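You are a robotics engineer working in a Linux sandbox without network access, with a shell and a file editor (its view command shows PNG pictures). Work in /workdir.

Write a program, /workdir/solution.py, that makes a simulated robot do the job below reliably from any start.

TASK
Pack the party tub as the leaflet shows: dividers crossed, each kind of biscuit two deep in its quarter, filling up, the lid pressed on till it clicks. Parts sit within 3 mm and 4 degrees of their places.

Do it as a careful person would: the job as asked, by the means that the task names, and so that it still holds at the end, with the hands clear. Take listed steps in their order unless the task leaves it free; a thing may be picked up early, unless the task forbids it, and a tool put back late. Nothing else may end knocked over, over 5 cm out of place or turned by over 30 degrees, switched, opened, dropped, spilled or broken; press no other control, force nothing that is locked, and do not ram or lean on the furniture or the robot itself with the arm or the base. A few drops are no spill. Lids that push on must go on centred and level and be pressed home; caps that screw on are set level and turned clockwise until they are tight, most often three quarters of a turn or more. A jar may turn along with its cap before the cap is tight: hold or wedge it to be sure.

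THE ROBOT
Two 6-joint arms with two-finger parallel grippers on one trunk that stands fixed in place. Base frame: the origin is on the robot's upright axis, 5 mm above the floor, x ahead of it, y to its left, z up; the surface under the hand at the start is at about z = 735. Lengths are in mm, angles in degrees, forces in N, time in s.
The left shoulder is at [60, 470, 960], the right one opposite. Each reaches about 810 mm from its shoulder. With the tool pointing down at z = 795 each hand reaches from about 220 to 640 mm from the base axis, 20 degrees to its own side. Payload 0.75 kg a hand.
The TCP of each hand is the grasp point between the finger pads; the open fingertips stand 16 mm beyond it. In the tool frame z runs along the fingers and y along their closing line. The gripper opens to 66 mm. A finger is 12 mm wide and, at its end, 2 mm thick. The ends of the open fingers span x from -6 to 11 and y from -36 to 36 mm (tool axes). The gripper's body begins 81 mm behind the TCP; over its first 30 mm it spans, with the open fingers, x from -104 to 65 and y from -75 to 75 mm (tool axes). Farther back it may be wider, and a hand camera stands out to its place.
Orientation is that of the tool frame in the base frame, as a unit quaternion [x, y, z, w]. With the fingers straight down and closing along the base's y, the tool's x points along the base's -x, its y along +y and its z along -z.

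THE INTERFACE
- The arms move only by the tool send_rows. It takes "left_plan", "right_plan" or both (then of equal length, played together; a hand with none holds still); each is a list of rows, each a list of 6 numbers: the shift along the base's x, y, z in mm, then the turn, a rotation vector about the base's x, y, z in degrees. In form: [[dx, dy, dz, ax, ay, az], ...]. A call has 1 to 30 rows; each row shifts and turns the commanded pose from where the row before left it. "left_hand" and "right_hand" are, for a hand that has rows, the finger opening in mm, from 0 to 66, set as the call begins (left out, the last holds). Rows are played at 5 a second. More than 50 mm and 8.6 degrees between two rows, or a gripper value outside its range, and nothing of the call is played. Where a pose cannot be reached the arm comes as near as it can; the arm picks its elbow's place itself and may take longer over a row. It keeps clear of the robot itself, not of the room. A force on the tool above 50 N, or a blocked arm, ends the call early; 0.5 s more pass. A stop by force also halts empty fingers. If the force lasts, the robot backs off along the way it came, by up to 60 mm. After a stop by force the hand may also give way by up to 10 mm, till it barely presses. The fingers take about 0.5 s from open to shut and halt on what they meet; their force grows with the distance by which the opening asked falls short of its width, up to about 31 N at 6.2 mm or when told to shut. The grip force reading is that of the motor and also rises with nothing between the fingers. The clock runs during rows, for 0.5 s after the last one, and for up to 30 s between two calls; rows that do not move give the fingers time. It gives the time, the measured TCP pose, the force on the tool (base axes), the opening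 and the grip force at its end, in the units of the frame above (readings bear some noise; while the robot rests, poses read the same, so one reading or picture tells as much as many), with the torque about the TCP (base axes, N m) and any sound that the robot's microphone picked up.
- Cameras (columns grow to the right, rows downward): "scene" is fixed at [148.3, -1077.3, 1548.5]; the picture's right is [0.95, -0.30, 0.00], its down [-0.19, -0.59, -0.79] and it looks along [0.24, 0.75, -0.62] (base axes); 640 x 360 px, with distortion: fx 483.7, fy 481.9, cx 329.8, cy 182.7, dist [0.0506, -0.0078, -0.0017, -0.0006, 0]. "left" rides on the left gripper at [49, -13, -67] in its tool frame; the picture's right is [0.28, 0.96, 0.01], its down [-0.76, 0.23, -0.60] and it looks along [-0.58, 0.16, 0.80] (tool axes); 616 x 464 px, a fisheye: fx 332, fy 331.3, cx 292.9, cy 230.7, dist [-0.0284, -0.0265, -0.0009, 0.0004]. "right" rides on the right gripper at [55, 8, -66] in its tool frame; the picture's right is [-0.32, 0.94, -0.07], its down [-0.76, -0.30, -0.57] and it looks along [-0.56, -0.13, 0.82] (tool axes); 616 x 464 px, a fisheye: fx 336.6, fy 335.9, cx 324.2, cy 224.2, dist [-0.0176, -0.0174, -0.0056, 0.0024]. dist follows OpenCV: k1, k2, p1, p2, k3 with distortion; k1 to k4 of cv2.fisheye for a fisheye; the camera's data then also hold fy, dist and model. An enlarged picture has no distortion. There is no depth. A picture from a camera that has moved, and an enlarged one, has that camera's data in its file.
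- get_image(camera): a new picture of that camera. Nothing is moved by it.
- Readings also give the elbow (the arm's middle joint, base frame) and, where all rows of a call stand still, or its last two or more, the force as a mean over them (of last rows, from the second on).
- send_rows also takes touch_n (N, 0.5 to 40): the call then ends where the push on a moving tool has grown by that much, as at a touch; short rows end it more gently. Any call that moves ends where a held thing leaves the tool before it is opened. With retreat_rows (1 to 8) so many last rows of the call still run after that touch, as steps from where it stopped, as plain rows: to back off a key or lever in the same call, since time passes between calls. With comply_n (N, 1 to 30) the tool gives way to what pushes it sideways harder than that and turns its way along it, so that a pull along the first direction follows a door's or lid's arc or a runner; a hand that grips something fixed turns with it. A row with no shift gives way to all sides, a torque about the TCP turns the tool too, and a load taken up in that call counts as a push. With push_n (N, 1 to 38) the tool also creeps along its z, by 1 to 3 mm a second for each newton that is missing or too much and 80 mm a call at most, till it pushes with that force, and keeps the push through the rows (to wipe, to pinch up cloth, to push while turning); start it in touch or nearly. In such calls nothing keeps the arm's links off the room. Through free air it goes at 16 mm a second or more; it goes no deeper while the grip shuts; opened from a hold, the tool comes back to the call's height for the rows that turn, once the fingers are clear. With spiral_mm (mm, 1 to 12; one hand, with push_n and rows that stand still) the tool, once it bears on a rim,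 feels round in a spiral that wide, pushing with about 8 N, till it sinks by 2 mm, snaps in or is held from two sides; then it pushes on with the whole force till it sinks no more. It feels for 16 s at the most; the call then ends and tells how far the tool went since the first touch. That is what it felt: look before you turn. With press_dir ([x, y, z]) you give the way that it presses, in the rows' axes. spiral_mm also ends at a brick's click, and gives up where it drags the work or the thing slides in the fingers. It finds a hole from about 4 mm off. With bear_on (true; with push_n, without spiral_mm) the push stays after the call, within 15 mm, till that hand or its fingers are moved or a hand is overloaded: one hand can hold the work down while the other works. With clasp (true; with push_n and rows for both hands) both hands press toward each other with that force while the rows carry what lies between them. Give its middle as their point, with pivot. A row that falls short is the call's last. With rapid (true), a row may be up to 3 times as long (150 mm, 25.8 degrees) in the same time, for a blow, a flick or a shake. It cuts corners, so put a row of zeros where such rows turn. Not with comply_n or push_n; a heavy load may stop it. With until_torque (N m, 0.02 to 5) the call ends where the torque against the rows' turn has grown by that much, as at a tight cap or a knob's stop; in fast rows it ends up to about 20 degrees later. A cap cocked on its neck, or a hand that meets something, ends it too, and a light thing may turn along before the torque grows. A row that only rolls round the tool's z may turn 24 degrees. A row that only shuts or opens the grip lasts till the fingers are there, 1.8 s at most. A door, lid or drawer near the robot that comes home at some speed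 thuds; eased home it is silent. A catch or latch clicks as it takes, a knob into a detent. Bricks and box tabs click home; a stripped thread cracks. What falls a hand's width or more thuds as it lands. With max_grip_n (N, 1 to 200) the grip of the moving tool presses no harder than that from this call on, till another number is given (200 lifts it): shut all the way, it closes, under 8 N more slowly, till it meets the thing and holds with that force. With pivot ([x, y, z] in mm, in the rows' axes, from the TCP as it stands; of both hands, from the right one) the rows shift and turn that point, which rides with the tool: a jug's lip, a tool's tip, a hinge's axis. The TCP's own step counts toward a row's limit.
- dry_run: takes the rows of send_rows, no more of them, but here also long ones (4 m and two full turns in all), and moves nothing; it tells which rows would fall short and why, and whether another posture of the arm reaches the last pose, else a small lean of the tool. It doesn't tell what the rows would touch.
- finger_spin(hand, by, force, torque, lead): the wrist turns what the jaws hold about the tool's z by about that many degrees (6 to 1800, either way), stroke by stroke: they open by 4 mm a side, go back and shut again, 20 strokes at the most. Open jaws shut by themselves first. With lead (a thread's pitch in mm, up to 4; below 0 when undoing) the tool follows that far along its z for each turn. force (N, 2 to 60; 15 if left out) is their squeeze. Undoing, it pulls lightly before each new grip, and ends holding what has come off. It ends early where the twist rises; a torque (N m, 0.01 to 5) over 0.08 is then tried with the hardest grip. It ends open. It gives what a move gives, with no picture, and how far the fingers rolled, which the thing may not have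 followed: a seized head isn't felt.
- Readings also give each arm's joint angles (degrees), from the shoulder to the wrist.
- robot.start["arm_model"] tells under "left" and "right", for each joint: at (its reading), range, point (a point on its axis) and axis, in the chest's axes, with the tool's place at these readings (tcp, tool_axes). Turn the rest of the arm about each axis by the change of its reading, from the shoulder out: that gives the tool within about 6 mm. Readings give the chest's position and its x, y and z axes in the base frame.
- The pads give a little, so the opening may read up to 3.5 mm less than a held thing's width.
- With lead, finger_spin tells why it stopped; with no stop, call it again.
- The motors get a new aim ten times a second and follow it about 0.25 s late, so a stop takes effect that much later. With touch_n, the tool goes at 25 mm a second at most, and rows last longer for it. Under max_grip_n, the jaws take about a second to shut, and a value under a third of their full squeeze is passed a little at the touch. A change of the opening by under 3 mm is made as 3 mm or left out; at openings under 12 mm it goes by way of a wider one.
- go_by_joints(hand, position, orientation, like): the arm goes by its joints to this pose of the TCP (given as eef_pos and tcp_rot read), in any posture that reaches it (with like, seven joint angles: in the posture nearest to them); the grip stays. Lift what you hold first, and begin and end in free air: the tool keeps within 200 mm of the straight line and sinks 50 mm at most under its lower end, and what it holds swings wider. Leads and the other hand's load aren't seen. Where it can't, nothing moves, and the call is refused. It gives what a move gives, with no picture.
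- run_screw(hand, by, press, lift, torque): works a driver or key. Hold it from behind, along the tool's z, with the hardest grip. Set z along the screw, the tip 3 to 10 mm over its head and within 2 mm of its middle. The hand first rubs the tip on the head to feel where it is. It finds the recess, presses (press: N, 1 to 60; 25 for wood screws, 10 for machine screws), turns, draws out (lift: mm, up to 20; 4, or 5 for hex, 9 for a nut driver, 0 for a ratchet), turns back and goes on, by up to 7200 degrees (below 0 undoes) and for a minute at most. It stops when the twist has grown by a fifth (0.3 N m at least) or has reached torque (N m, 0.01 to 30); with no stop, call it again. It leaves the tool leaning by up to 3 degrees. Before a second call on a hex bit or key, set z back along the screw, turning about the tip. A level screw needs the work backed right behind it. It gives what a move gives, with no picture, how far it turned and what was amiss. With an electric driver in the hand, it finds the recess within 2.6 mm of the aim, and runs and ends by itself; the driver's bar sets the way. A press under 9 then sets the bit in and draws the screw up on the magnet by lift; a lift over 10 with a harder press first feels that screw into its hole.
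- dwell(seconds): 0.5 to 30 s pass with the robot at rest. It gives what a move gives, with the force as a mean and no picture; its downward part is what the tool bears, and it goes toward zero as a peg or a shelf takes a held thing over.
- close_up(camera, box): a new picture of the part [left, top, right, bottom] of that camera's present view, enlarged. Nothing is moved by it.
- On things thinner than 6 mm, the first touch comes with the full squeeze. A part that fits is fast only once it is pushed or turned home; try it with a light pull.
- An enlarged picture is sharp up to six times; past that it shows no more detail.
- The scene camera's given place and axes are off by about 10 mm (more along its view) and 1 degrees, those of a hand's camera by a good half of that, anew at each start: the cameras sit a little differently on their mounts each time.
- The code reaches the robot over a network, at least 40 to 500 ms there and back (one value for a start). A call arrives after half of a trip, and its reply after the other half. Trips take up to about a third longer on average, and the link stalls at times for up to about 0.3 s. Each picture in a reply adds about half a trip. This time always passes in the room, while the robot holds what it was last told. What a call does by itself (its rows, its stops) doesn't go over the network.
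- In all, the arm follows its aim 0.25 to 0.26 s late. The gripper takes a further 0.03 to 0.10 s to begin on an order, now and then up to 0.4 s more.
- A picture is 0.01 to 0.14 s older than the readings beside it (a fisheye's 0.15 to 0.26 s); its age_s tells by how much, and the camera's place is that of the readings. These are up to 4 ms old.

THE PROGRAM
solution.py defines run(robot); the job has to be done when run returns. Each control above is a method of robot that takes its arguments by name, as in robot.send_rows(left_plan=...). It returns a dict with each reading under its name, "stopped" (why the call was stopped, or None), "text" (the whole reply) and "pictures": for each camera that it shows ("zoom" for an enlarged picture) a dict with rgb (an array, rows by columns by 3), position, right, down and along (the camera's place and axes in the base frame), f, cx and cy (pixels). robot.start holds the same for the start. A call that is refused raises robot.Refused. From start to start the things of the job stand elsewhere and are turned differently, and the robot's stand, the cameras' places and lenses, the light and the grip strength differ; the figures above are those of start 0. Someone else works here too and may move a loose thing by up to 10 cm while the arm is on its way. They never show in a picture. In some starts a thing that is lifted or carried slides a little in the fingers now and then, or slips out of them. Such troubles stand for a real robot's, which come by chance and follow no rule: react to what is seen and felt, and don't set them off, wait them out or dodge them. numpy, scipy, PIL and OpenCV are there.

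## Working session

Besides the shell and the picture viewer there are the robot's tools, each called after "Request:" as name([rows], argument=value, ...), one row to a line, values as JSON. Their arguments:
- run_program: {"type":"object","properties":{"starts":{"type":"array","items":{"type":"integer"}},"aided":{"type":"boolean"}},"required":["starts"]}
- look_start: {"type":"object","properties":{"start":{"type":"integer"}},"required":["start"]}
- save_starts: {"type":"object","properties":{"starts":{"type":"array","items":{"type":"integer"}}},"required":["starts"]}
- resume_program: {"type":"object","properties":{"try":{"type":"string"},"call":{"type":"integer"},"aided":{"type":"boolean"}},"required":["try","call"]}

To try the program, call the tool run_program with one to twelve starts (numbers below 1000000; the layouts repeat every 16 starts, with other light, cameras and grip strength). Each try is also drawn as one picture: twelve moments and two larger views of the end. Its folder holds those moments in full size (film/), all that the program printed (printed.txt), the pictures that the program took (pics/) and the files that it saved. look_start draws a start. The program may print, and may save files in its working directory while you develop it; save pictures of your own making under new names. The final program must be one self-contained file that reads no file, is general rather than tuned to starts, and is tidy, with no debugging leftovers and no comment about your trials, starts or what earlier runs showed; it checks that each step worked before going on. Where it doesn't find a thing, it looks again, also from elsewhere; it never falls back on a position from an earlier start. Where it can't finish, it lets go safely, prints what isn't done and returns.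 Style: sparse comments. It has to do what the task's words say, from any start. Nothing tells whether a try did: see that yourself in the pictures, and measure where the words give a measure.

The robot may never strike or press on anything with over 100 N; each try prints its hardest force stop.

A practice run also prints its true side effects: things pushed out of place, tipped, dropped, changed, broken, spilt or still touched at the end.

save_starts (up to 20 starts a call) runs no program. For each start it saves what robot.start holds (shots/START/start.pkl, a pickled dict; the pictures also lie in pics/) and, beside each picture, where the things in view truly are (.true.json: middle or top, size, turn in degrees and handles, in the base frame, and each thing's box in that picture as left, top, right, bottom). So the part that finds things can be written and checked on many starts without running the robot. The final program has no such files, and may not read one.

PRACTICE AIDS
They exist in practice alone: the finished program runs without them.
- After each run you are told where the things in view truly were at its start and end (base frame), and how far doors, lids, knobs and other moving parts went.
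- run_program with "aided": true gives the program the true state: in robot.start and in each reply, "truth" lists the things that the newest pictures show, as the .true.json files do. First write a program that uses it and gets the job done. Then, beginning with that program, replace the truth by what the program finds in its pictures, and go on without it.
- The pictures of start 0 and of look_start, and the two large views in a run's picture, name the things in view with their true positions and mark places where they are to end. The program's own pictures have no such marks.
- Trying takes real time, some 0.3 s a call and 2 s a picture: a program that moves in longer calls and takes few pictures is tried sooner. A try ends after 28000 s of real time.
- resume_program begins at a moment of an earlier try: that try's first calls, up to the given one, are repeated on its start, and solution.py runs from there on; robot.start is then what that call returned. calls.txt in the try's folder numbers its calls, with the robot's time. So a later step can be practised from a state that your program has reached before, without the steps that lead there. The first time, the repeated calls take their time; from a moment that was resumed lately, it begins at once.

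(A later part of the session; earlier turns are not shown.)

```bash
cd /workdir && cat src/g_eyes.py
```

```text
# ---------------------------------------------------------------- finding and following things

class Thing:
    """How a part looks, the convex bodies that hide what is behind it, what it stands on,
    and its play there and in a grip."""

    def __init__(self, shape, pattern, bodies, level, play=(0.5, 0.4), slide=(2.5, 0.5, 2.5, 1, 4, 2)):
        self.shape, self.pattern, self.bodies, self.level = shape, pattern, bodies, level
        self.play, self.slide = spread(25, *play, 10), np.array(slide)


def biscuit(kind=None, channel="colour", play=(4, 3), squash=0.0):
    girth = GIRTHS.get(kind, 1.0)
    shape = partial(biscuit_shape, stretch=np.diag([girth, girth, 1]) - squash, channel=channel)
    return Thing(shape, BISCUIT_PATTERN, [np.r_[ring(22, 0, 16), ring(22, BISCUIT_HEIGHT, 16)]], TRAY_FLOOR, play)


def divider(slot, channel):
    bodies = [box((x, x + 38), (-1.5, 1.5), (0, DIVIDER_HEIGHT)) for x in range(-76, 76, 38)]
    return Thing(partial(divider_shape, slot=slot, channel=channel), DIVIDER_PATTERN, bodies, BOARD_TOP,
                 slide=(0.7, 0, 2.5, 0, 5, 0))


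def kind_of(name):
    return name.split()[0]


GIRTHS = dict(zip(KINDS, (0.99, 1.003, 1.014, 0.993)))
SLOTS = {"lower divider": 1, "upper divider": -1}
TUB = Thing(tub_shape, TUB_PATTERN, [], 0.0, (0.1, 0.1))
LID_BODIES = [KNOB] + [box((x, x + 54), (LID_PANE_HALF, LID_HALF), (3, 10)) @ R.T for R in SIDES for x in (-81, -27, 27)]
LID = Thing(lid_shape, LID_PATTERN, LID_BODIES, BOARD_TOP)
FALLEN_LID = Thing(lid_shape, LID_PATTERN, LID_BODIES, 22.0, (18, 12))


class Eyes:
    """Takes pictures and feeds what they show to the filter."""

    def __init__(self, robot, world, arms):
        self.robot, self.world, self.arms = robot, world, arms
        self.things = {}
        self.loose = set()
        self.serial = itertools.count(1)
        self.lenses = {camera: View(picture, camera) for camera, picture in robot.start["pictures"].items()}

    def calibrate(self, side, view):
        """Finds where a hand's camera truly sits from the outline of the fingers."""
        def shape(eye):
            return finger_shape(eye, self.arms[side].opening)

        T = self.world.pose(side, view.camera)
        pieces = apply(T, shape(inverse(T)[:3, 3])[0][1])
        inward = 3 * edge_normals(view.project(pieces))
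        shifts = np.array(list(itertools.product(range(-20, 21), range(-20, 21), range(-21, 22, 3))), float)
        pixels = view.project(pieces[:, 0] + shifts[:, None])
        light = np.minimum(view.channels["light"], 1.2)
        score = np.nansum(sample(light, pixels - inward) - sample(light, pixels + inward), 1)
        fit = self.world.fit(view, side, shape, shifted(T, shifts[score.argmax()]), 2.5)
        if fit.share > 0.7:
            self.world.accept(view, side, fit)
        return fit.share > 0.7

    def take(self, camera, points=None):
        """A new picture, enlarged round these points of the base frame where that helps."""
        lens, picture = self.lenses[camera], None
        if points is not None:
            pixels = lens.project(apply(inverse(self.world.pose(lens.camera)), points))
            low, high = np.clip(pixels.min(0), 0, lens.size), np.clip(pixels.max(0), 0, lens.size)
            if 20 < (high - low).min() and (high - low).max() < 430:
                box = [int(v) for v in np.r_[low, high]]
                picture = self.robot.close_up(camera=camera, box=box)["pictures"]["zoom"]
        if picture is None:
            picture = self.robot.get_image(camera=camera)["pictures"][camera]
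        return View(picture, camera)

    def look(self, camera, points=None):
        """A new picture with the robot masked."""
        return self.mask(self.take(camera, points))

    def mask(self, view):
        for side, arm in self.arms.items():
            T = self.world.pose(side, view.camera)
            for finger in (-1, 1):
                taper = np.concatenate([finger_corners(arm.opening, finger, length) for length in (15, 30, 45, 60)])
                for part in (taper, knuckle_corners(arm.opening, finger)):
                    view.hidden += view.patch(apply(T, part), 3)
        black = ((view.channels["light"] < 0.5) & (view.channels["colour"] < 0.45)).astype(np.float32)
        view.hidden += cv2.dilate(cv2.erode(black, np.ones((7, 7), np.uint8)), np.ones((11, 11), np.uint8))
        return view

    def candidates(self, view, thing, centre, radius, count):
        world = self.world
        base = world.pose("table")[2, 3] + thing.level * world.scale
        return thing.pattern.search(view, world.pose(view.camera), base, world.scale, centre, radius, count)

    def stand(self, name, thing, T):
        """Enters a thing as standing upright at about this place."""
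        local = inverse(self.world.pose("table")) @ T
        anchor = frame(rot_z(yaw_of(local)), [*local[:2, 3], thing.level * self.world.scale])
        self.things[name] = thing
        self.world.link(name, "table", anchor, thing.play)

    def placed(self, view, fit):
        """The pose of a fit in the base frame."""
        return self.world.pose(view.camera) @ frame(fit.pose[:3, :3], fit.pose[:3, 3] * self.world.scale)

    def trial(self, view, thing, T, reach=7.0):
        """Fits a thing near this pose without any change to what is known."""
        self.stand("trial", thing, T)
        return self.world.fit(view, "trial", thing.shape, reach=reach)

    def adopt(self, view, name, thing, T, share=0.6, count=22, reach=7.0):
        """Enters a thing afresh if the picture shows it near this pose."""
        fit = self.trial(view, thing, T, reach)
        good = fit.share >= share and fit.count >= count and fit.surprise < 5
        if good:
            self.stand(name, thing, T)
            self.world.accept(view, name, fit)
        return good

    def refit(self, view, name, start=None, reach=None):
        """Fits a known thing, beginning where it is thought to be or at this pose in the base frame."""
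        if start is not None:
            start = inverse(self.world.pose(view.camera)) @ start
            start[:3, 3] /= self.world.scale
        return self.world.fit(view, name, self.things[name].shape, start, reach)

    def best_fit(self, view, name, starts, reach=2.5):
        return max((self.refit(view, name, T, reach) for T in starts), key=lambda fit: fit.support - fit.surprise)

    def believe(self, view, name, fit, share, count):
        good = fit.share >= share and fit.count >= count and fit.surprise < 5
        if good:
            self.world.accept(view, name, fit)
        return good

    def track(self, view, name, share=0.6, count=16, start=None):
        """Refines a thing that is about where it is thought to be."""
        return self.believe(view, name, self.refit(view, name, start, None if start is None else 6.0), share, count)

    def track_held(self, view, arm):
        """Refines what a hand holds, which may have slid or swung between the fingers."""
        world, name, grip = self.world, arm.held, arm.side + " grip"
        world.fade(grip, 1.0, 0.05 * self.things[name].slide)
        firm, cov = self.refit(view, name), world.cov.copy()
        world.fade(grip, 1.0, self.things[name].slide)
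        starts = [world.pose(grip) @ frame(rot_y(swing)) @ world.pose(name, grip) for swing in (0, -5, 5, -11, 11)]
        slid = self.best_fit(view, name, starts)
        starts = [shifted(self.placed(view, slid), shift * world.pose(grip)[:3, 0]) for shift in range(-4, 5, 2)]
        slid = self.best_fit(view, name, starts, 1.3)
        seen = slid.support - slid.surprise > firm.support + 2.5 and self.believe(view, name, slid, 0.6, 14)
        if not seen:
            world.cov = cov
            seen = self.believe(view, name, firm, 0.5, 10) or self.track_swung(view, name, grip)
        view.hidden += self.patch(view, name)
        return seen

    def track_swung(self, view, name, grip):
        """Looks for a held thing that has been knocked far round between the fingers."""
        world = self.world
        (side, anchor), mean, cov = world.links[grip], world.mean.copy(), world.cov.copy()

        def swung(angle):
            world.link(grip, side, anchor @ frame(rot_y(angle)), self.things[name].slide)
            return self.refit(view, name, reach=6.0)

        if self.believe(view, name, swung(max(range(-60, 61, 6), key=lambda angle: swung(angle).support)), 0.7, 20):
            return True
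        world.links[grip], world.mean, world.cov = (side, anchor), mean, cov
        return False

    def patch(self, view, name):
        """A mask of what a thing covers in a picture."""
        T = self.world.pose(name, view.camera)
        return sum(view.patch(apply(T, body * self.world.scale), 2) for body in self.things[name].bodies)

    def track_tub(self, view, contents, rim=True):
        """Refines the tub's pose from its own outline and those of its contents, as one body."""
        world = self.world
        parts = [(self.things[name].shape, world.expect(name, "tub")[0]) for name in ["tub"] * rim + contents]

        def shape(eye):
            return [(channel, apply(T, pieces), np.hypot(roughness, 0.2)) for part, T in parts
                    for channel, pieces, roughness in part(apply(inverse(T), eye))]

        fit = max((world.fit(view, "tub", shape, reach=reach) for reach in (2.0, 4.5, 9.0)), key=lambda fit: fit.support)
        return self.believe(view, "tub", fit, 0.5, 14)

    def find(self, view, name):
        """Tracks the tub or the lid, and searches round its place if it is not there."""
        if self.track(view, name, share=0.68):
            return True
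        thing, last = self.things[name], self.world.pose(name)
        for _, T in self.candidates(view, thing, last[:3, 3], 130, 3):
            T = frame(rot_z(yaw_of(last) + wrap(yaw_of(T) - yaw_of(last), 90)), T[:3, 3])
            if self.track(view, name, 0.65, 22, T) or any(
                    self.adopt(view, name, thing, T, 0.7, 30, reach) for reach in (7.0, 18.0)):
                return True
        return False

    def within(self, name, point, margin=0.0):
        """Whether a point lies over or under the tub or the lid."""
        return bool(name in self.things and abs(apply(inverse(self.world.pose(name)), point)[:2]).max()
                    < TUB_HALF * self.world.scale + margin)

    def in_tub(self, point, margin=0.0):
        return self.within("tub", point, margin)

    def new_name(self, kind):
        return f"{kind} biscuit {next(self.serial)}"

    def of_kind(self, kind):
        return sorted(name for name in self.loose if kind_of(name) == kind)

    def notice_biscuits(self, view, play=(4, 3)):
        """Brings the list of biscuits outside the tub up to date. Returns those that the picture shows."""
        camera, seen = self.world.pose(view.camera), []
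        for score, T in self.candidates(view, biscuit(), camera[:3, 3], 420, 24):
            if score < 0.6 or self.in_tub(T[:3, 3]):
                continue
            # each biscuit entered corrects the camera's place
            fit = self.trial(view, biscuit(play=play), self.world.pose(view.camera) @ inverse(camera) @ T)
            kind, T = biscuit_kind(view, fit.pose), frame(p=self.placed(view, fit)[:3, 3])
            if kind is None or fit.share < 0.65 or fit.count < 24:
                continue
            distances = {name: norm(self.world.pose(name)[:2, 3] - T[:2, 3]) for name in self.of_kind(kind)}
            name = min(distances, key=distances.get, default=None)
            if name is None or distances[name] > 36:
                name = self.new_name(kind)
            if name not in seen and (name in self.loose and self.track(view, name, start=T)
                                     or self.adopt(view, name, biscuit(kind, play=play), T)):
                self.loose.add(name)
                seen.append(name)
        for name in self.loose - set(seen):
            colour = visible(view, view.channels["colour"], self.world.pose(name, view.camera), ring(14, 8, 12))
            if (colour < 0.3).mean() > 0.9 and not self.in_tub(self.world.pose(name)[:3, 3]):
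                self.loose.remove(name)
        return seen

    def blobs(self, view, kind, known, centre, radius):
        """Places with the colour of this kind of biscuit, other than the known ones, the likeliest first."""
        steps = np.arange(-radius, radius, 3.0)
        grid = np.dstack(np.meshgrid(centre[0] + steps, centre[1] + steps, self.world.pose("table")[2, 3] + 15))
        image = kind_mask(view.rgb, kind)
        for name in known:
            image = np.minimum(image, 1 - self.patch(view, name))
        solid = np.nan_to_num(visible(view, image, inverse(self.world.pose(view.camera)), grid))
        score = ndimage.gaussian_filter(solid, 4) - 1.5 * ndimage.gaussian_filter(solid, 12)
        peaks = (score == ndimage.maximum_filter(score, 15)) & (score > 0.1)
        return list(grid[peaks][np.argsort(-score[peaks])])

    def fit_strays(self, shots, kind, centre):
        """The poses in the tub's frame of the biscuits of a kind that lie anyhow near a point.
        Each shot is a picture and the tub's pose as seen from its camera."""
        k = self.world.scale
        inside, centre = self.in_tub(centre), apply(inverse(self.world.pose("tub")), centre) / k
        disc = np.mgrid[-70:70:2.0, -70:70:2.0].reshape(2, -1).T
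        places = np.mgrid[-51:52:3, -51:52:3, 6:55:3].reshape(3, -1).T + centre * [1, 1, 0]
        rays, backing = [], 0
        for view, T in shots:
            eye, dough = inverse(T)[:3, 3] / k, kind_mask(view.rgb, kind)
            # another kind may cover this one
            votes = dough - (1 - dough) * (1 - 0.7 * np.max([kind_mask(view.rgb, other) for other in KINDS], 0))
            points = centre + disc[norm(disc) < 70] @ upright_on(unit(centre - eye))[:, :2].T
            rays.append(np.c_[points, unit(points - eye), np.nan_to_num(visible(view, votes, T, points * k))])
            backing += np.nan_to_num(visible(view, ndimage.grey_closing(dough, 41), T, places * k), nan=0.5)
        points, directions, votes = np.split(np.concatenate(rays), (3, 6), 1)
        depths = -points[:, :2] / directions[:, :2]
        met = points[:, None] + depths[..., None] * directions[:, None]
        depths[(abs(met[..., :2]).max(2) > DIVIDER_HALF) | (met[..., 2] > TUB_FLOOR + DIVIDER_HEIGHT)] = np.inf
        lines = Sightlines(points, directions, votes[:, 0], TUB_FLOOR if inside else -2)
        guesses = lines.explain(places[backing > backing.max() - 1.2], (depths.min(1), np.zeros(len(points), bool)),
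                                0.3 if inside else 0.55)
        return [frame(upright_on(guess[3:]), k * (guess[:3] - BISCUIT_HEIGHT / 2 * guess[3:])) for guess in guesses]

    def biscuit_gap(self, name, points):
        """How far the nearest of these points is outside a biscuit."""
        k = self.world.scale
        local = apply(inverse(self.world.pose(name)), points) - k * BISCUIT_MIDDLE
        return np.maximum(norm(local[:, :2]) - k * BISCUIT_RADIUS, abs(local[:, 2]) - k * BISCUIT_HEIGHT / 2).min()

    def divider_lines(self, view, centre, radius):
        """Poses of what may be upright dividers, unsure along their length."""
        world, lines = self.world, []
        base = world.pose("table")[2, 3] + BOARD_TOP * world.scale
        for pattern, least, most in ((DIVIDER_PATTERN, 0.55, 2), (RIDGE_PATTERN, 0.65, 4)):
            for score, T in pattern.search(view, world.pose(view.camera), base, world.scale, centre, radius, 14):
                if (score > least and len(lines) < most
                        and not any(self.within(name, T[:3, 3], 2) for name in ("tub", "lid"))
                        and all(abs(apply(inverse(other), T[:3, 3])[1]) > 12 for other in lines)):
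                    lines.append(T)
        return lines

    def identify_divider(self, view, centre, name):
        """Enters the divider if the picture shows its slot. Tells whether it does."""
        options = []
        for T in self.divider_lines(view, centre, 110):
            fit = self.trial(view, divider(0, "pale"), T, 5.0)
            scores = slot_scores(view, fit.pose)
            score, shift = scores[SLOTS[name]]
            if fit.share > 0.45 and score > max(1.2, scores[-SLOTS[name]][0]):
                options.append((score, self.placed(view, fit) @ frame(p=(shift * self.world.scale, 0, 0))))
        return any(self.adopt(view, name, divider(SLOTS[name], "pale"), T, 0.55, 20, 2.5)
                   for _, T in sorted(options, key=lambda option: -option[0]))

    def clutter(self, view, points):
        """How much edge or colour the picture shows at points of the base frame, from 0 to 1; NaN if unseen."""
        light = np.log(view.channels["light"])
        edges = cv2.morphologyEx(cv2.blur(light, (3, 3)), cv2.MORPH_GRADIENT, np.ones((3, 3), np.uint8))
        image = np.clip(np.maximum(edges / 0.2 - 0.25, view.channels["colour"] / 0.3 - 1), 0, 1)
        return visible(view, image, inverse(self.world.pose(view.camera)), points)

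    def crowding(self, view, middle, headings):
        """For each heading of the hand: how much is in the fingers' way beside a biscuit.
        A long dark line counts most, as a finger outside the tray's rim would take the tray along."""
        radius = BISCUIT_RADIUS * self.world.scale
        ridges = ndimage.grey_dilation(ndimage.black_tophat(np.log(view.channels["light"]), 7), 3)
        ridges[ndimage.grey_dilation(view.channels["colour"], 7) > 0.5] = np.nan
        turns, distances = np.arange(0, 360, 4)[:, None], radius + np.arange(-2, 18)
        lines = around([[[[across, along, 0] for along in range(-60, 61, 4)] for across in distances]], len(turns))
        votes = np.tanh(visible(view, ridges, inverse(self.world.pose(view.camera)), middle + lines) / 0.25)
        rims = np.maximum(*(np.nansum(part, 2) / (np.isfinite(part).sum(2) + 2) for part in (votes[..., :20], votes[..., -20:])))
        pads = around([[x, radius + y, 0] for x in (-8, -4, 0, 4, 8) for y in (4, 6, 8, 10, 13)], 2)
        for heading in headings:
            angles = np.radians(turns - heading)
            reach = (radius + 7.5) * abs(np.sin(angles)) + 5 * abs(np.cos(angles))
            yield (ramp(rims, 0.45, 0.7) * np.clip((reach + 2 - distances) / 8, 0, 1.5)).max() + np.nan_to_num(
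                self.clutter(view, middle + pads @ rot_z(heading).T), nan=0.3).mean()

    def read_leaflet(self, side):
        """The kinds in the order of the quarters, if this camera sees them drawn behind the tub."""
        tub = self.world.pose("tub")
        camera = inverse(self.world.pose(side + " camera"))
        up, across = np.mgrid[420:30:-1, 450:-450:-1]
        plane = apply(tub, np.dstack([300 + 0.57 * up, across, 0.82 * up]))

        def read(view, points):
            return drawn_order(np.nan_to_num(visible(view, view.rgb, camera, points), nan=0.5))

        score, _, (row, column) = read(self.look(side), plane)
        if score < 0.04:
            return None
        panel = plane[max(row - 55, 0):row + 55, max(column - 55, 0):column + 55]
        score, order, _ = read(self.take(side, panel[::10, ::10].reshape(-1, 3)), panel)
        return order if score > 0.15 else None
```

```bash
cd /workdir && cat src/f_arm.py src/c_shapes.py
```

```text
# ---------------------------------------------------------------- moving an arm

REACH = 580.0
PLATFORM_FRONT, PLATFORM_HALF, PLATFORM_TOP = 175.0, 605.0, 835.0
TREMOR = np.array([0.08, 0.12, 0.16, 0.16, 0.15, 0.16])
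COMPLIANCE = np.array([0, 0.011, 0.0073, 0, 0, 0])
FINGERTIP = np.array([3.4, 0.0, 16.0])
SOFT_GRIP, FULL_GRIP = 4, 200
GRIP_STEP = 3.0


def pointing(heading, pitch=0.0, roll=0.0):
    """The tool pointing down with its camera looking along the heading, the fingers pitched that way."""
    return rot_z(heading) @ rot_y(180 - pitch) @ rot([roll, 0, 0])


def tips_at(R, point):
    return frame(R, point - R @ FINGERTIP)


class Arm:
    """Friction makes each joint trail its command by some slack, so the command leads by as much."""

    def __init__(self, robot, world, side):
        self.robot, self.world, self.side = robot, world, side
        self.reply = robot.start
        self.clicked = False
        self.held, self.span = None, 0.0
        self.command = self.joints - self.sag(self.joints)
        self.friction = np.array([0.13, 1.22, 0.37, 0.12, 0.25, 0.16])
        # for each joint, the covariance of its command and its friction
        self.cov = np.array([np.diag([0.1, (0.2 * f) ** 2]) for f in self.friction])

    @property
    def joints(self):
        return self.world.joints[self.side]

    @property
    def pose(self):
        return self.world.pose(self.side)

    @property
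    def tips(self):
        return apply(self.pose, FINGERTIP)

    @property
    def opening(self):
        return self.reply[self.side + "_opening"]

    def bearing(self, point):
        x, y = (point - SHOULDERS[self.side])[:2]
        return np.degrees(np.arctan2(y, x))

    def reaches(self, T):
        q = self.world.joints_for(self.side, T)
        T = forward(self.side, q)
        wrist, body = wrist_of(self.side, T), apply(T, [0, 0, -95])
        front, half = (177, 350) if body[2] > 940 else (222, PLATFORM_HALF + 35)
        clear = body[0] > front + max(50 * abs(T[0, 1]), -36 * T[0, 0]) or abs(body[1]) > half
        return (clear and 130 < norm(wrist[:2]) and norm(wrist) < REACH
                and abs(q[3]) < 80 and 6 < q[4] < 120 and abs(q[5]) < 165)

    def barrier(self, *poses):
        """An endless cost unless the arm reaches all these poses."""
        return 0 if all(self.reaches(T) for T in poses) else np.inf

    def load(self, q):
        return norm(wrist_of(self.side, forward(self.side, q))[:2]) / 500

    def slack(self, q):
        return self.friction * [1, 0.3 + 0.7 * self.load(q), 1, 1, 1, 1]

    def sag(self, q):
        return np.array([0, 1.42 * self.load(q), max(1.1 * np.sin(np.radians(q[1] + q[2])) - 0.58, 0), 0, 0, 0])

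    def send(self, rows, opening=None, **options):
        options[self.side + "_plan"] = np.round(rows, 4).tolist()
        if opening is not None:
            options[self.side + "_hand"] = float(np.clip(opening, 0, 66))
        self.reply = self.robot.send_rows(**options)
        self.clicked |= any(word in str(self.reply.get("heard")) for word in ("snap", "click"))
        for side in SHOULDERS:
            self.world.moved(side, read_joints(self.reply, side))
        return self.reply

    def follow(self, path, in_touch=False, **options):
        """Plays joint waypoints. Returns why the move was stopped, if it was."""
        q, run, commands = self.joints, np.zeros(6), [self.command]
        for target in path:
            step = target - q
            step *= (step * run > 0) | (abs(step) > 0.6 * TREMOR)
            run = np.where(run * step < 0, step, run + step)
            q = q + step
            commands.append(target - self.sag(target) + np.sign(run) * self.slack(target))
        rows = []
        for a, b in zip(commands, commands[1:]):
            row = difference(forward(self.side, b), forward(self.side, a))
            parts = int(max(norm(row[:3]) / 48, norm(row[3:]) / 8.3)) + 1
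            rows += [row / parts] * parts
        rows += [np.zeros(6)] * 2
        for part in np.array_split(rows, np.ceil(len(rows) / 30)):
            if self.send(part, **options)["stopped"]:
                self.forget_command()
                return self.reply["stopped"]
        self.cov[:, 0, 0] += TREMOR ** 2 * (0.06 + norm(commands[-1] - self.command) / 100)
        self.cov[:, 0, 0] += "out of reach" in self.reply["text"]
        self.command = commands[-1]
        if not in_touch:
            self.learn(np.sign(run) * ((run + self.joints - q) * np.sign(run) > TREMOR))
        return None

    def learn(self, dragged):
        slack = self.slack(self.joints)
        lead = self.command - self.joints + self.sag(self.joints)
        for j in range(6):
            way = dragged[j] or np.sign(lead[j]) * (abs(lead[j]) > slack[j])
            if way:
                effect = np.array([-1.0, way * slack[j] / self.friction[j]])
                gain = self.cov[j] @ effect / (effect @ self.cov[j] @ effect + TREMOR[j] ** 2)
                change = gain * (lead[j] - way * slack[j])
                self.command[j] += change[0]
                self.friction[j] = max(self.friction[j] + change[1], 0.02)
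                self.cov[j] -= np.outer(gain, effect @ self.cov[j])

    def forget_command(self):
        self.command = self.joints - self.sag(self.joints)
        self.cov[:, 0, 0] = 4.0

    def glide(self, *poses, step=30.0, **options):
        """Moves along straight lines through these poses."""
        path = [self.joints]
        for T in poses:
            start, goal = path[-1], self.world.joints_for(self.side, T)
            A, B = forward(self.side, start), forward(self.side, goal)
            turn = max(norm(difference(B, A)[3:]), abs(goal[5] - start[5]) / 1.5)
            count = int(max(norm(B[:3, 3] - A[:3, 3]) / step, turn / 7.5)) + 1
            for t in np.arange(1, count + 1) / count:
                q = backward(self.side, frame(unit(((1 - t) * A + t * B)[:3, :3].T).T, ((1 - t) * A + t * B)[:3, 3]))
                path.append(np.r_[q[:5], (1 - t) * start[5] + t * goal[5]])
        return self.follow(path[1:], **options)

    def miss(self, T, lever=40.0, upright=0.5):
        """How far the tool is from a pose, in mm, counting turns at the end of a lever."""
        error = difference(T, self.pose)
        return norm(np.r_[error[:2], upright * error[2], lever * np.radians(error[3:])])

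    def go(self, *poses, within=None, lever=40.0, upright=0.5, **options):
        """Glides through the poses and, if asked, corrects until it is near enough to the last one."""
        stopped = self.glide(*poses, **options)
        for attempt in range(10):
            if stopped:
                raise Failed(f"the {self.side} arm was stopped: {stopped}")
            if self.held and not self.feels(self.span / 2):
                raise Failed(f"the {self.held} has left the fingers")
            if within is None or self.miss(poses[-1], lever, upright) < within + 0.04 * attempt ** 2:
                return
            if self.reply.get(self.side + "_mean force", self.reply[self.side + "_force"])[2] > 10:
                break
            stopped = self.glide(poses[-1])
        raise Failed(f"the {self.side} arm did not get to its place")

    def grip(self, opening, force=None):
        options = {} if force is None else {"max_grip_n": force}
        self.send(np.zeros((4, 6)), opening, **options)

    def grip_forces(self):
        """The present reading and then fresh ones, as they are noisy."""
        for i in range(7):
            yield (self.send(np.zeros((1, 6))) if i else self.reply)[self.side + "_grip_force"]

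    def feels(self, least_width):
        return self.opening > least_width and any(force > 0.35 for force in self.grip_forces())

    def pinch(self, width):
        """Closes on a soft thing by position, a millimetre deeper each time, until it is felt.
        Shutting on it would dent it, as a low limit on the force is passed at the touch."""
        start = width + 2.1
        for _ in range(24):
            steps = (self.opening - start) / GRIP_STEP
            if steps < -0.5 or abs(steps - round(steps)) > 0.23:
                self.grip(start + GRIP_STEP * np.ceil(steps + 1), FULL_GRIP)
                continue
            # asked for less than its least step, the gripper makes that step and bears down no further
            self.grip(self.opening - 0.68 * GRIP_STEP, FULL_GRIP)
            if next(self.grip_forces()) > 0.25 and np.mean(list(self.grip_forces())) > 0.5:
                return
            start -= steps < 0.5

    def press(self, force):
        """Bears straight down from where the tool is, loading only the joints that carry the force."""
        q = self.joints
        drop = np.array([forward(self.side, q)[2, 3] - forward(self.side, q + 0.01 * e)[2, 3] for e in np.eye(6)])
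        strain = force * drop / 0.01 * COMPLIANCE
        goal = q - self.sag(q) + strain + np.clip(strain, 0, self.slack(q)) * [0, 1, 0, 0, 0, 0]
        row = difference(forward(self.side, goal), forward(self.side, self.command))
        self.command = goal
        if self.send([row / 6] * 6 + [np.zeros(6)] * 4)["stopped"]:
            self.forget_command()
# ---------------------------------------------------------------- shapes
# Sizes are those of a tub 160 mm wide; the scale of the set at hand is estimated from the pictures.
# Each shape has its origin in the middle of its foot and gives the outline seen from an eye.

TUB_HALF, TUB_MOUTH_HALF, TUB_FOOT_HALF, TUB_HEIGHT, TUB_FLOOR = 80.0, 77.6, 75.1, 46.8, 3.3
DIVIDER_HALF, DIVIDER_HEIGHT = 76.15, 34.0
LID_HALF, LID_PANE_HALF, LID_RIM, LID_SEAT = 80.9, 68.85, 9.8, 39.6
KNOB_TOP = 31.9
KNOB = np.r_[ring(16.2, 10.5, 16), ring(11.8, KNOB_TOP, 16)]
BISCUIT_RADIUS, BISCUIT_HEIGHT, FILLING_RADIUS = 20.65, 12.0, 8.95
BOARD_TOP, TRAY_FLOOR = 8.0, 3.6
BISCUIT_MIDDLE = BISCUIT_HEIGHT / 2 * UP
# the lowest corners of the gripper's body and camera, in the tool's frame
HAND_CORNERS = np.array([[x, side * y, z] for side in (-1, 1) for x, y, z in (
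    (-106, 35, -79), (-70, 35, -79), (-35, 77, -79), (35, 77, -79), (72, 32, -56), (24, 55, -31), (-24, 55, -31))])
SIDES = [rot_z(90 * i) for i in range(4)]


def box(xs, ys, zs):
    """Points along the long (x) edges of a box."""
    return np.array(list(itertools.product(np.linspace(*xs, 5), ys, zs)), float)


def tub_shape(eye):
    pieces = []
    for R in SIDES:
        x, _, z = eye @ R
        band = abs(TUB_FOOT_HALF + (x - TUB_FOOT_HALF) * TUB_HEIGHT / z - TUB_HALF)
        if x < TUB_HALF or band > 5:
            down = [TUB_FOOT_HALF - TUB_HALF, 0, -TUB_HEIGHT]
            pieces.append(line([TUB_HALF, -70, TUB_HEIGHT], [TUB_HALF, 70, TUB_HEIGHT], unit(np.array(down)), 10) @ R.T)
            if band > 5:
                pieces.append(line([TUB_FOOT_HALF, -66, 1.7], [TUB_FOOT_HALF, 66, 1.7], -unit(np.array(down)), 8) @ R.T)
        if x > TUB_HALF + 3:
            pieces.append(line([TUB_MOUTH_HALF, -68, TUB_HEIGHT], [TUB_MOUTH_HALF, 68, TUB_HEIGHT], [1, 0, 0], 14) @ R.T)
    return [("tint", np.concatenate(pieces), 0.3)]


def divider_shape(eye, slot, channel):
    """slot is 1 for the divider slotted from above, -1 for the other, 0 for the long edges alone."""
    h, end, face = DIVIDER_HEIGHT, DIVIDER_HALF, np.copysign(1.5, eye[1])
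    slant = abs(eye[1]) / np.hypot(eye[1], eye[2])
    count, roughness = (7, 0.25) if eye[2] > 130 else (14, 0.15)
    edges, crease, ends, cut = [], [], [], []
    for s in (-1, 1):
        low = 0 if abs(eye[1]) > 1.5 else h
        edges.append(line([5 * s, -face, h], [(end - 4) * s, -face, h], [0, face, 0], count))
        edges.append(line([5 * s, face, low], [(end - 6) * s, face, low], [0, -face, 0], count))
        if channel != "pale" and slant > 0.11:
            crease.append(line([5 * s, face, h], [(end - 4) * s, face, h], [0, -face, 0], count))
        if eye[0] * s < end:
            ends += 2 * [line([end * s, -1, h], [end * s, 1, h], [-s, 0, 0], 1)]
        if slant > 0.12:
            ends.append(line([end * s, face, h / 2], [end * s, face, h - 3], [-s, 0, 0], 2))
        if slant > 0.06:
            cut.append(line([1.7 * s, face, 17 + slot], [1.7 * s, face, 17 + 13 * slot], [s, 0, 0], 3))
        if slot > 0 and eye[0] * s > -0.1 * eye[2]:
            x, z = (3.4, h) if eye[0] * s > 0.42 * (eye[2] - h) else (1.7, h - 4)
            cut += 2 * [line([x * s, -1.2, z], [x * s, 1.2, z], [s, 0, 0], 1)]
        elif slot > 0:
            cut.append(line([1.7 * s, -face, 24], [1.7 * s, -face, 30], [s, 0, 0], 2))
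    marks = [("any", np.concatenate(pieces), rough) for pieces, rough in ((ends, 0.4), (cut, 0.12)) if pieces and slot]
    return [(name, np.concatenate(pieces), roughness) for name, pieces in ((channel, edges), ("any", crease)) if pieces] + marks


def round_outline(points, eye):
    """Pieces along the silhouette of a convex body."""
    middle = points.mean(0)
    return np.concatenate([line(points[i], points[j], 0.1 * (middle - (points[i] + points[j]) / 2), 1)
                           for i, j in silhouette(points, eye)])


def lid_shape(eye):
    pieces = []
    for R in SIDES:
        x = (eye @ R)[0]
        if x < LID_HALF:
            pieces.append(line([LID_HALF, -72, 9.3], [LID_HALF, 72, 9.3], [-1, 0, 0], 10) @ R.T)
        pieces.append(line([LID_PANE_HALF, -64, 10.1], [LID_PANE_HALF, 64, 10.1], [1, 0, 0], 10) @ R.T)
    return [("red", np.concatenate(pieces), 0.2), ("red", round_outline(KNOB, eye), 0.35)]


def biscuit_shape(eye, stretch, channel):
    body = np.r_[ring(BISCUIT_RADIUS, 1.6, 24), ring(BISCUIT_RADIUS, 9.8, 24)]
    outline = [(channel, round_outline(body @ stretch, eye), 0.7)]
    if unit(eye)[2] > 0.45:
        outline.append(("any", round_outline(ring(FILLING_RADIUS, 10.5, 16) @ stretch, eye), 0.35))
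    return outline


def finger_corners(opening, side, length=40.0):
    """The tapered end of a finger, in the tool's frame."""
    return np.array([[x + dx * h, side * (opening / 2 + y + (dy + twist * front) * h), 16 - h]
                     for h in (0, length)
                     for front, (x, dx) in enumerate(((-1.47, -0.36), (8.38, 0.2)))
                     for y, dy, twist in ((-0.05, 0.101, 0.01), (1.95, 0.425, 0.016))])


def knuckle_corners(opening, side):
    return np.array([[x, side * (opening / 2 + y), z]
                     for half, inner, outer, z in ((16, 4, 18, -22), (20, 4, 32, -29), (24, 6, 34, -44))
                     for x in (-half, half) for y in (inner, outer)])


def finger_points(opening):
    """Points along the edges of both fingers and across their tips."""
    tips, roots = np.moveaxis([finger_corners(opening, side, 54).reshape(2, 4, 3) for side in (-1, 1)], 1, 0)
    return np.r_[np.linspace(tips, roots, 37).reshape(-1, 3), np.linspace(tips[:, :2], tips[:, 2:], 5).reshape(-1, 3)]


def finger_shape(eye, opening):
    pieces = []
    for side in (-1, 1):
        corners = finger_corners(opening, side)
        for i, j in silhouette(corners, eye):
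            a, b = corners[i], corners[j]
            if min(i, j) < 4 and norm(b - a) > 4:
                pieces.append(line(a + unit(b - a), b - unit(b - a), 0.2 * (corners.mean(0) - (a + b) / 2),
                                   8 if norm(b - a) > 20 else 3))
    return [("dark", np.concatenate(pieces), 0.03)]
```

```bash
cd /workdir && cat src/d_world.py src/b_view.py; cat dev/lib.py; cat tools/build.sh tools/tr.sh
```

```text
# ---------------------------------------------------------------- kinematics

SHOULDERS = {"left": np.array([60.0, 470.0, 960.0]), "right": np.array([60.0, -470.0, 960.0])}
JOINT_SIGNS = {"left": np.array([-1, 1, 1, -1, 1, -1]), "right": np.ones(6)}
UPPER_ARM, FOREARM, HAND = np.array([59.55, 0.0, 300.0]), 300.0, 199.8


def forward(side, q):
    R = rot_z(q[0]) @ rot_y(q[1])
    p = SHOULDERS[side] + R @ UPPER_ARM
    R = R @ rot_y(q[2])
    p = p + R[:, 2] * FOREARM
    R = R @ rot_z(q[3]) @ rot_y(q[4]) @ rot_z(q[5])
    return frame(R, p + R[:, 2] * HAND)


def wrist_of(side, T):
    return T[:3, 3] - HAND * T[:3, 2] - SHOULDERS[side]


def backward(side, T):
    """Joint angles, elbow up, for a tool pose."""
    wrist, upper = wrist_of(side, T), norm(UPPER_ARM)
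    crank = np.arctan2(UPPER_ARM[0], UPPER_ARM[2])
    bend = np.arccos(np.clip((wrist @ wrist - upper ** 2 - FOREARM ** 2) / (2 * upper * FOREARM), -1, 1))
    lean = np.arctan2(norm(wrist[:2]), wrist[2]) - np.arctan2(FOREARM * np.sin(bend), upper + FOREARM * np.cos(bend))
    arm = np.degrees([np.arctan2(wrist[1], wrist[0]), lean - crank, bend + crank])
    M = (rot_z(arm[0]) @ rot_y(arm[1] + arm[2])).T @ T[:3, :3]
    hand = [np.arctan2(M[1, 2], M[0, 2]), np.arccos(np.clip(M[2, 2], -1, 1)), np.arctan2(M[2, 1], -M[2, 0])]
    return np.r_[arm, np.degrees(hand)]


def read_joints(reply, side):
    """The joint readings, refined by the finer reading of the tool's pose."""
    q = np.delete(np.array(reply[side + "_joint angles"], float), 2) * JOINT_SIGNS[side]
    pose = forward(side, q)
    read = frame(Rotation.from_quat(reply[side + "_tcp_rot"]).as_matrix(), reply[side + "_eef_pos"])
    weight = np.repeat([0.5, 0.85], 3)
    jacobian = np.array([difference(forward(side, q + 0.01 * e), pose) * weight / 0.01 for e in np.eye(6)])
    return q + np.linalg.solve(jacobian @ jacobian.T + np.eye(6), jacobian @ (difference(read, pose) * weight))


# ---------------------------------------------------------------- where things are

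def spread(across, up, tilt, turn):
    return np.array([across, across, up, tilt, tilt, turn], float)


ARM_WANDER = spread(1.1, 1.0, 0.3, 0.2)


class World:
    """A Kalman filter over the errors of the arms and cameras, the parts' scale and the things' poses."""

    def __init__(self, start):
        self.mean, self.cov, self.slots, self.links = np.zeros(0), np.zeros((0, 0)), {}, {}
        self.joints = {side: read_joints(start, side) for side in SHOULDERS}
        self.declare("scale", [0.05])
        self.link("table", None, frame(p=(0, 0, 738)), spread(0, 10, 0.1, 0))
        self.link("scene camera", None, given_pose(start["pictures"]["scene"]), spread(12, 12, 1, 1))
        for side in SHOULDERS:
            self.declare(side + " joints", [1.2, 1.5, 1.5, 2.5, 2.5, 2.5, 4, 4, 4])
            self.declare(side, ARM_WANDER)
            mount = inverse(forward(side, self.joints[side])) @ given_pose(start["pictures"][side])
            self.link(side + " camera", side, mount, spread(6, 6, 0.45, 0.45))

    def __getitem__(self, name):
        return self.mean[self.slots[name]]

    def declare(self, name, deviations):
        """Starts a block of the state afresh, at zero."""
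        if name not in self.slots:
            self.slots[name] = np.arange(len(deviations)) + len(self.mean)
            self.mean = np.pad(self.mean, (0, len(deviations)))
            self.cov = np.pad(self.cov, (0, len(deviations)))
        self.fade(name, 0.0, deviations)

    def fade(self, name, keep, deviations):
        slot = self.slots[name]
        self.mean[slot] *= keep
        self.cov[slot] *= keep
        self.cov[:, slot] *= keep
        self.cov[slot, slot] += np.square(deviations)

    def link(self, name, parent, anchor, deviations):
        self.links[name] = parent, anchor
        self.declare(name, deviations)

    def moved(self, side, joints):
        keep = np.exp(-norm(joints - self.joints[side]) / 60)
        self.fade(side, keep, ARM_WANDER * np.sqrt(1 - keep ** 2))
        self.joints[side] = joints

    @property
    def scale(self):
        return 1 + self["scale"][0]

    def pose(self, name, seen_from=None):
        if seen_from is not None:
            return inverse(self.pose(seen_from)) @ self.pose(name)
        if name is None:
            return np.eye(4)
        if name in SHOULDERS:
            error = self[name + " joints"]
            return nudged(shifted(forward(name, self.joints[name] + error[:6]), error[6:]), self[name])
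        parent, anchor = self.links[name]
        return self.pose(parent) @ nudged(anchor, self[name])

    def joints_for(self, side, T):
        """The readings at which the tool truly has this pose."""
        error = self[side + " joints"]
        return backward(side, shifted(nudged(T, -self[side]), -error[6:])) - error[:6]

    def chain(self, name):
        if name in SHOULDERS:
            return [name, name + " joints"]
        return [] if name is None else [name] + self.chain(self.links[name][0])

    def expect(self, name, seen_from):
        """A relative pose, shrunk to the shapes' size, and its derivative by the state."""
        def relative():
            T = self.pose(name, seen_from)
            return T if name in SHOULDERS else frame(T[:3, :3], T[:3, 3] / self.scale)

        pose, jacobian = relative(), np.zeros((6, len(self.mean)))
        for block in {"scale"} | (set(self.chain(name)) ^ set(self.chain(seen_from))):
            for i in self.slots[block]:
                self.mean[i] += 1e-4
                jacobian[:, i] = difference(relative(), pose) / 1e-4
                self.mean[i] -= 1e-4
        return pose, jacobian

    def doubt(self, name, seen_from):
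        """Standard deviations of a relative pose."""
        _, jacobian = self.expect(name, seen_from)
        return np.sqrt(np.diag(jacobian @ self.cov @ jacobian.T))

    def fit(self, view, name, shape, start=None, reach=None):
        expected, jacobian = self.expect(name, view.camera)
        cov = jacobian @ self.cov @ jacobian.T + np.diag(np.square(spread(0.1, 0.1, 0.03, 0.03)))
        if reach is None:
            reach = np.clip(2.5 * np.sqrt(cov[0, 0] + cov[1, 1]), 2.0, 12.0)
        return Fit(view, shape, expected if start is None else start, expected, cov, reach)

    def accept(self, view, name, fit):
        expected, jacobian = self.expect(name, view.camera)
        cross = self.cov @ jacobian.T
        gain = cross @ np.linalg.inv(np.eye(6) + fit.information @ jacobian @ cross)
        self.mean -= gain @ (fit.information @ difference(expected, fit.pose) + fit.pull)
        self.cov -= gain @ fit.information @ cross.T
        self.cov = (self.cov + self.cov.T) / 2
# ---------------------------------------------------------------- pictures

def given_pose(picture):
    u, _, vt = np.linalg.svd(np.c_[picture["right"], picture["down"], picture["along"]])
    return frame(u @ vt, picture["position"])


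class View:
    """A picture, its lens, and colour channels in which a wanted edge is a step of about 1."""

    def __init__(self, picture, camera):
        self.camera = camera + " camera"
        self.focal = np.array([picture["f"], picture.get("fy", picture["f"])], float)
        self.centre = np.array([picture["cx"], picture["cy"]], float)
        self.fisheye = picture.get("model") == "fisheye"
        self.dist = picture.get("dist")

        rgb = cv2.GaussianBlur(np.asarray(picture["rgb"], np.float32), (0, 0), 0.7) + 4
        some = rgb[::4, ::4].reshape(-1, 3)
        paleness = some.min(1) * (some.max(1) < 245)
        some = some[paleness >= np.percentile(paleness, 72)]
        self.rgb = rgb / np.median(some, 0)
        self.size = np.array(rgb.shape[1::-1])
        self.hidden = np.zeros(rgb.shape[:2], np.float32)
        r, g, b = cv2.split(self.rgb)
        light = (r + g + b) / 3
        self.channels = {
            "light": light / 0.4,
            "dark": -light / 0.4,
            "shine": np.log(light) / 0.2,
            "tint": np.clip(np.log((b + g) / (2 * r)), -0.12, 0.12) / 0.03,
            "red": (r + b - 2 * g) / (light + 0.03),
            "pale": -(r - b) / (r + b + 0.03) / 0.25,
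            "colour": np.sqrt(((r - g) ** 2 + (g - b) ** 2 + (b - r) ** 2) / 2) / (light + 0.05) / 0.35,
        }
        self.channels["warm"] = -self.channels["tint"]
        murky = (light < 0.3) | (self.channels["colour"] > 0.6)
        self.murky = cv2.dilate(murky.astype(np.float32), np.ones((5, 5), np.uint8))

    def project(self, points):
        """Pixels of points in the camera's frame."""
        x, y, z = np.moveaxis(np.asarray(points, float), -1, 0)
        d = self.dist
        if self.fisheye:
            r = np.hypot(x, y) + 1e-9
            t = np.arctan2(r, z)
            t2 = np.minimum(t, 1.2) ** 2
            gain = t * (1 + t2 * (d[0] + t2 * (d[1] + t2 * (d[2] + t2 * d[3])))) / r
            x, y = x * gain, y * gain
        else:
            x, y = x / np.maximum(z, 1.0), y / np.maximum(z, 1.0)
            if d is not None:
                r2 = np.minimum(x * x + y * y, 2.0)
                gain = 1 + r2 * (d[0] + r2 * (d[1] + r2 * d[4]))
                x, y = (x * gain + 2 * d[2] * x * y + d[3] * (r2 + 2 * x * x),
                        y * gain + d[2] * (r2 + 2 * y * y) + 2 * d[3] * x * y)
        return np.stack([x, y], -1) * self.focal + self.centre

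    def cover(self, channel):
        return self.hidden + self.murky if channel == "tint" else self.hidden

    def patch(self, points, margin):
        """A mask of the convex outline of these camera-frame points."""
        mask = np.zeros_like(self.hidden)
        if points[:, 2].min() > 5:
            hull = cv2.convexHull(np.clip(self.project(points), -5000, 5000).astype(np.int32))
            cv2.fillConvexPoly(mask, hull, 1.0)
            cv2.polylines(mask, [hull], True, 1.0, 2 * margin)
        return mask


def sample(image, pixels):
    """Values of the image at these pixels, NaN outside it."""
    grid = np.clip(pixels, -9, 9999).reshape(len(pixels), -1, 2).astype(np.float32)
    values = cv2.remap(image, grid, None, cv2.INTER_LINEAR, borderMode=cv2.BORDER_CONSTANT,
                       borderValue=(np.nan,) * 3)
    return values.reshape(pixels.shape[:-1] + image.shape[2:])


# ---------------------------------------------------------------- fitting outlines
# An outline is a list of (channel, pieces, roughness in mm). A piece of edge is three points:
# its middle, its end, and a point on the side where the channel is higher.

def line(start, end, side, count):
    start, end = np.asarray(start, float), np.asarray(end, float)
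    middle = start + (np.arange(count)[:, None] + 0.5) / count * (end - start)
    return np.stack([middle, middle + (end - start) / (2 * count), middle + side], 1)


def ring(radius, z, count):
    angle = np.arange(count) * 2 * np.pi / count
    return np.c_[radius * np.cos(angle), radius * np.sin(angle), np.full(count, z)]


def silhouette(points, eye):
    """Index pairs of the edges that bound the convex hull of the points as seen from the eye."""
    rays = unit(points - eye)
    rays = rays @ upright_on(unit(rays.mean(0)))
    flat = rays[:, :2] / np.maximum(rays[:, 2:], 0.05)
    order = cv2.convexHull(flat.astype(np.float32), returnPoints=False).ravel()
    return list(zip(order, np.roll(order, -1)))


def edge_normals(pixels):
    normal = unit((pixels[:, 1] - pixels[:, 0])[:, ::-1] * [1, -1])
    return normal * np.where(((pixels[:, 2] - pixels[:, 0]) * normal).sum(1) < 0, -1, 1)[:, None]


def find_edges(view, channel, pieces, reach):
    """Searches across each piece (camera frame) for its step: pixels, normals, seen and found flags."""
    pixels = view.project(pieces)
    along, normal = pixels[:, 1] - pixels[:, 0], edge_normals(pixels)
    offsets = np.arange(-np.ceil(reach) - 3, np.ceil(reach) + 3.1, 0.5)
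    grid = (pixels[:, 0, None, None] + offsets[None, :, None, None] * normal[:, None, None]
            + np.linspace(-1, 1, 9)[None, None, :, None] * along[:, None, None])
    blocked = ndimage.maximum_filter1d(~(sample(view.cover(channel), grid).max(2) < 0.5), 7, axis=1)
    colours = np.nan_to_num(sample(view.rgb, grid).mean(2))
    slopes = 7 * ndimage.gaussian_filter1d(colours, 2.0, order=1, axis=1, mode="nearest")
    steps = norm(slopes) / 0.2
    if channel != "any":
        profile = np.nan_to_num(sample(view.channels[channel], grid).mean(2))
        # a divider has much the colour of the table, so any edge counts for something
        steps = np.maximum(7 * ndimage.gaussian_filter1d(profile, 2.4, order=1, axis=1, mode="nearest"),
                           0.6 * np.tanh(steps) * (channel in ("pale", "warm")))

    def peak(strength, weight):
        crest = (strength >= np.roll(strength, 1, 1)) & (strength >= np.roll(strength, -1, 1))
        score = strength * weight * crest * ~blocked * (abs(offsets) <= reach + 0.5)
        best = np.clip(score.argmax(1), 5, len(offsets) - 6)
        low, top, high = (strength[rows, best + i] for i in (-1, 0, 1))
        fine = np.clip(0.25 * (low - high) / np.minimum(low - 2 * top + high, -1e-9), -0.5, 0.5)
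        return best, offsets[best] + fine, top * (score[rows, best] > 0)

    rows = np.arange(len(pieces))
    best, offset, height = peak(steps, np.exp(-0.5 * (offsets / reach) ** 2))
    if channel != "tint":
        # colour ratios put a blurred edge too far into its darker side
        contrast = colours[rows, best + 5] - colours[rows, best - 5]
        _, exact, sharp = peak((slopes * contrast[:, None]).sum(2), abs(offsets - offset[:, None]) <= 2)
        offset = np.where(sharp > 0.01, exact, offset)
    seen = ~blocked[:, len(offsets) // 2]
    return pixels[:, 0] + offset[:, None] * normal, normal, seen, seen & (height > 0.25)


class Fit:
    """The pose, in the camera's frame, that lays a shape's outline on the picture's edges."""

    def __init__(self, view, shape, start, expected, spread, reach):
        stiffness = np.linalg.inv(spread)
        self.pose = start
        while True:
            outline = shape(inverse(self.pose)[:3, 3])
            points = np.concatenate([pieces[:, 0] for _, pieces, _ in outline])
            roughness = np.concatenate([np.full(len(pieces), rough) for _, pieces, rough in outline])
            placed = apply(self.pose, points)
            moves = np.stack([view.project(placed + 0.1 * e) - view.project(placed) for e in np.eye(3)], 2) * 10
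            inside = (abs(view.project(placed) / view.size - 0.5) < 0.5).all(1)
            per_mm = np.median(np.sqrt((moves[inside] ** 2).sum((1, 2)) / 2)) if inside.any() else 1.0
            search = np.clip(reach * per_mm, 2.0, 40.0)
            edges = [find_edges(view, c, apply(self.pose, p), search) for c, p, _ in outline]
            pixels, normals, seen, found = (np.concatenate(column) for column in zip(*edges))
            gradient = np.einsum("ni,nij->nj", normals, moves)
            noise = np.hypot(0.35, roughness * norm(gradient))
            jacobian = np.c_[gradient, np.radians(np.cross(placed - self.pose[:3, 3], gradient))]
            # neighbouring pieces share their errors
            weight = found / noise ** 2 * min(1.0, 24 / max(found.sum(), 1))
            for _ in range(5):
                miss = ((view.project(apply(self.pose, points)) - pixels) * normals).sum(1) * found
                robust = weight / (1 + (miss / np.maximum(1.5 * noise, search / 4)) ** 2)
                self.information = jacobian.T @ (jacobian * robust[:, None])
                self.pull = jacobian.T @ (robust * miss)
                step = -np.linalg.solve(self.information + stiffness,
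                                        self.pull + stiffness @ difference(self.pose, expected))
                self.pose = nudged(self.pose, step)
                self.pull += self.information @ step
            if reach < 0.8:
                break
            reach *= 0.65
        self.points, self.seen = points, seen
        self.matched = found & (abs(miss) < 2.5 * noise)
        self.count = int(self.matched.sum())
        self.support = float((found / (1 + (miss / (1.5 * noise)) ** 2)).sum())
        self.share = self.count / max(seen.sum(), 1)
        away = difference(self.pose, expected)
        self.surprise = float(np.sqrt(away @ stiffness @ away))
import sys,os,glob,json,pickle
sys.path.insert(0,'/workdir/tools'); sys.path.insert(0,'/workdir/dev')
from mont import mont
for _f in sorted(glob.glob('/workdir/src/*.py')): exec(compile(open(_f).read(),_f,'exec'))
np.set_printoptions(precision=2,suppress=True,linewidth=200,floatmode='fixed',sign=' ')
def picfiles(run): return sorted(glob.glob(f'{run}/pics/*.png'),key=lambda f:(int(f.split('/')[-1].split('_')[0]),f))
def loadf(f): p=json.load(open(f[:-3]+'json')); p['rgb']=cv2.imread(f)[...,::-1]; return p
def load(run,n): return loadf(picfiles(run)[3+n])
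def pics(run):
    L=[e for e in pickle.load(open(run+'/log.pkl','rb')) if e[0]=='pic']
    return [dict(i=i,cam=e[2],tag=e[3],r=e[5]) for i,e in enumerate(L)]
RUNS=sorted(glob.glob('/workdir/runs/009_*'))
def show(v): return np.ascontiguousarray(np.clip(v.rgb[...,::-1]*200,0,255).astype(np.uint8))
def dots(im,uv,col,r=1):
    for u in np.reshape(uv,(-1,2)):
        if abs(u).max()<3000: cv2.circle(im,tuple(int(round(a*8)) for a in u),int(r*8),col,-1,cv2.LINE_AA,3)
    return im
def drawfit(im,v,f):
    uv=v.project(apply(f.pose,f.points)); dots(im,uv[f.matched],(0,255,0)); dots(im,uv[f.seen&~f.matched],(0,0,255)); dots(im,uv[~f.seen],(255,0,0)); return im
def logpic(L,n,cam=None):
    P=L[n][2]['pictures']; p=dict(P[cam] if cam else list(P.values())[0])
    if p['rgb'].ndim<3: p['rgb']=cv2.imdecode(p['rgb'],1)
    return p
def getlog(run): return pickle.load(open(f'/workdir/runs/{run}/log.pkl','rb'))
class FakeArm:
    def __init__(s,side,o,h=None): s.side,s.opening,s.held=side,o,h
def revive(d):
    import copy
    w=World.__new__(World); w.__dict__.update(copy.deepcopy(d['world']))
    e=Eyes.__new__(Eyes); e.world=w; e.arms={k:FakeArm(k,o,d['held'] if k==d['side'] else None) for k,o in d['opening'].items()}; e.things={'tub':TUB}; e.loose={}; e.as_laid_out=False; e.serial=itertools.count(100)
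    p=dict(list(d['pic'].values())[0]); p['rgb']=cv2.imdecode(p['rgb'],1)
    return w,e,e.mask(View(p,d['side']))
def looks(pat='*'):
    for f in sorted(glob.glob(f'/workdir/data/looks_{pat}.pkl')):
        yield from pickle.load(open(f,'rb'))
exec(open('/workdir/dev/revive.py').read())
_C={}
def rundata(run):
    if run not in _C: _C.clear(); _C[run]=getlog(run),pickle.load(open(f'/workdir/runs/{run}/snaps.pkl','rb'))
    return _C[run]
class Out(BaseException): pass
class Replay:
    class Refused(Exception): pass
    def __init__(s,L,n):
        s.L,s.n=L,n; first=[e[2] for e in L if e[0]=='get_image' or e[0]=='start']
        P={}
        for r in first[::-1]: P.update(r.get('pictures') or {})
        s.start=dict([e[2] for e in L[:n+1] if 'left_opening' in e[2]][-1],pictures={c:s.dec(p) for c,p in P.items()})
    def dec(s,p): return dict(p,rgb=p['rgb'] if p['rgb'].ndim==3 else cv2.imdecode(p['rgb'],1))
    def __getattr__(s,name):
        def f(**k):
            s.n+=1
            if s.n>=len(s.L) or s.L[s.n][0]!=name: raise Out(f'diverged at {s.n}')
            r=dict(s.L[s.n][2]); r['pictures']={c:s.dec(p) for c,p in (r.get('pictures') or {}).items()}; s.truth=r.get('truth'); return r
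        return f
def job_at(run,n):
    """the job as it was after call n, running today's source, on a robot that replays the log"""
    L,S=rundata(run); return load_state(Job(Replay(L,n)),S[n],S['spots'])
#!/bin/bash
# build.sh [extra files...]  -> solution.py
cd /workdir; python3 - "$@" <<'P'
import sys,glob
open('solution.py','w').write('\n\n'.join(open(f).read() for f in sorted(glob.glob('src/*.py'))+sys.argv[1:]))
P
python3 -m py_compile solution.py && wc -l solution.py
#!/bin/bash
# tr.sh run from to [pattern]
awk -F'[][]' -v a=$2 -v b=$3 '$2>=a && $2<=b' /workdir/runs/$1/trace.txt | grep -v "trial n" | grep -E "${4:-.}" | sed -E 's/ +/ /g; s/change in (right|left) frame//; s/ biscuit//g; s/surprise/s/; s/share //' | awk '/ accept /{sub(/^\[[0-9]+\] accept [^:]*:/,""); printf " =>%s", $0; next} {printf "\n%s", $0} END{print ""}' | cut -c1-${W:-190}
```

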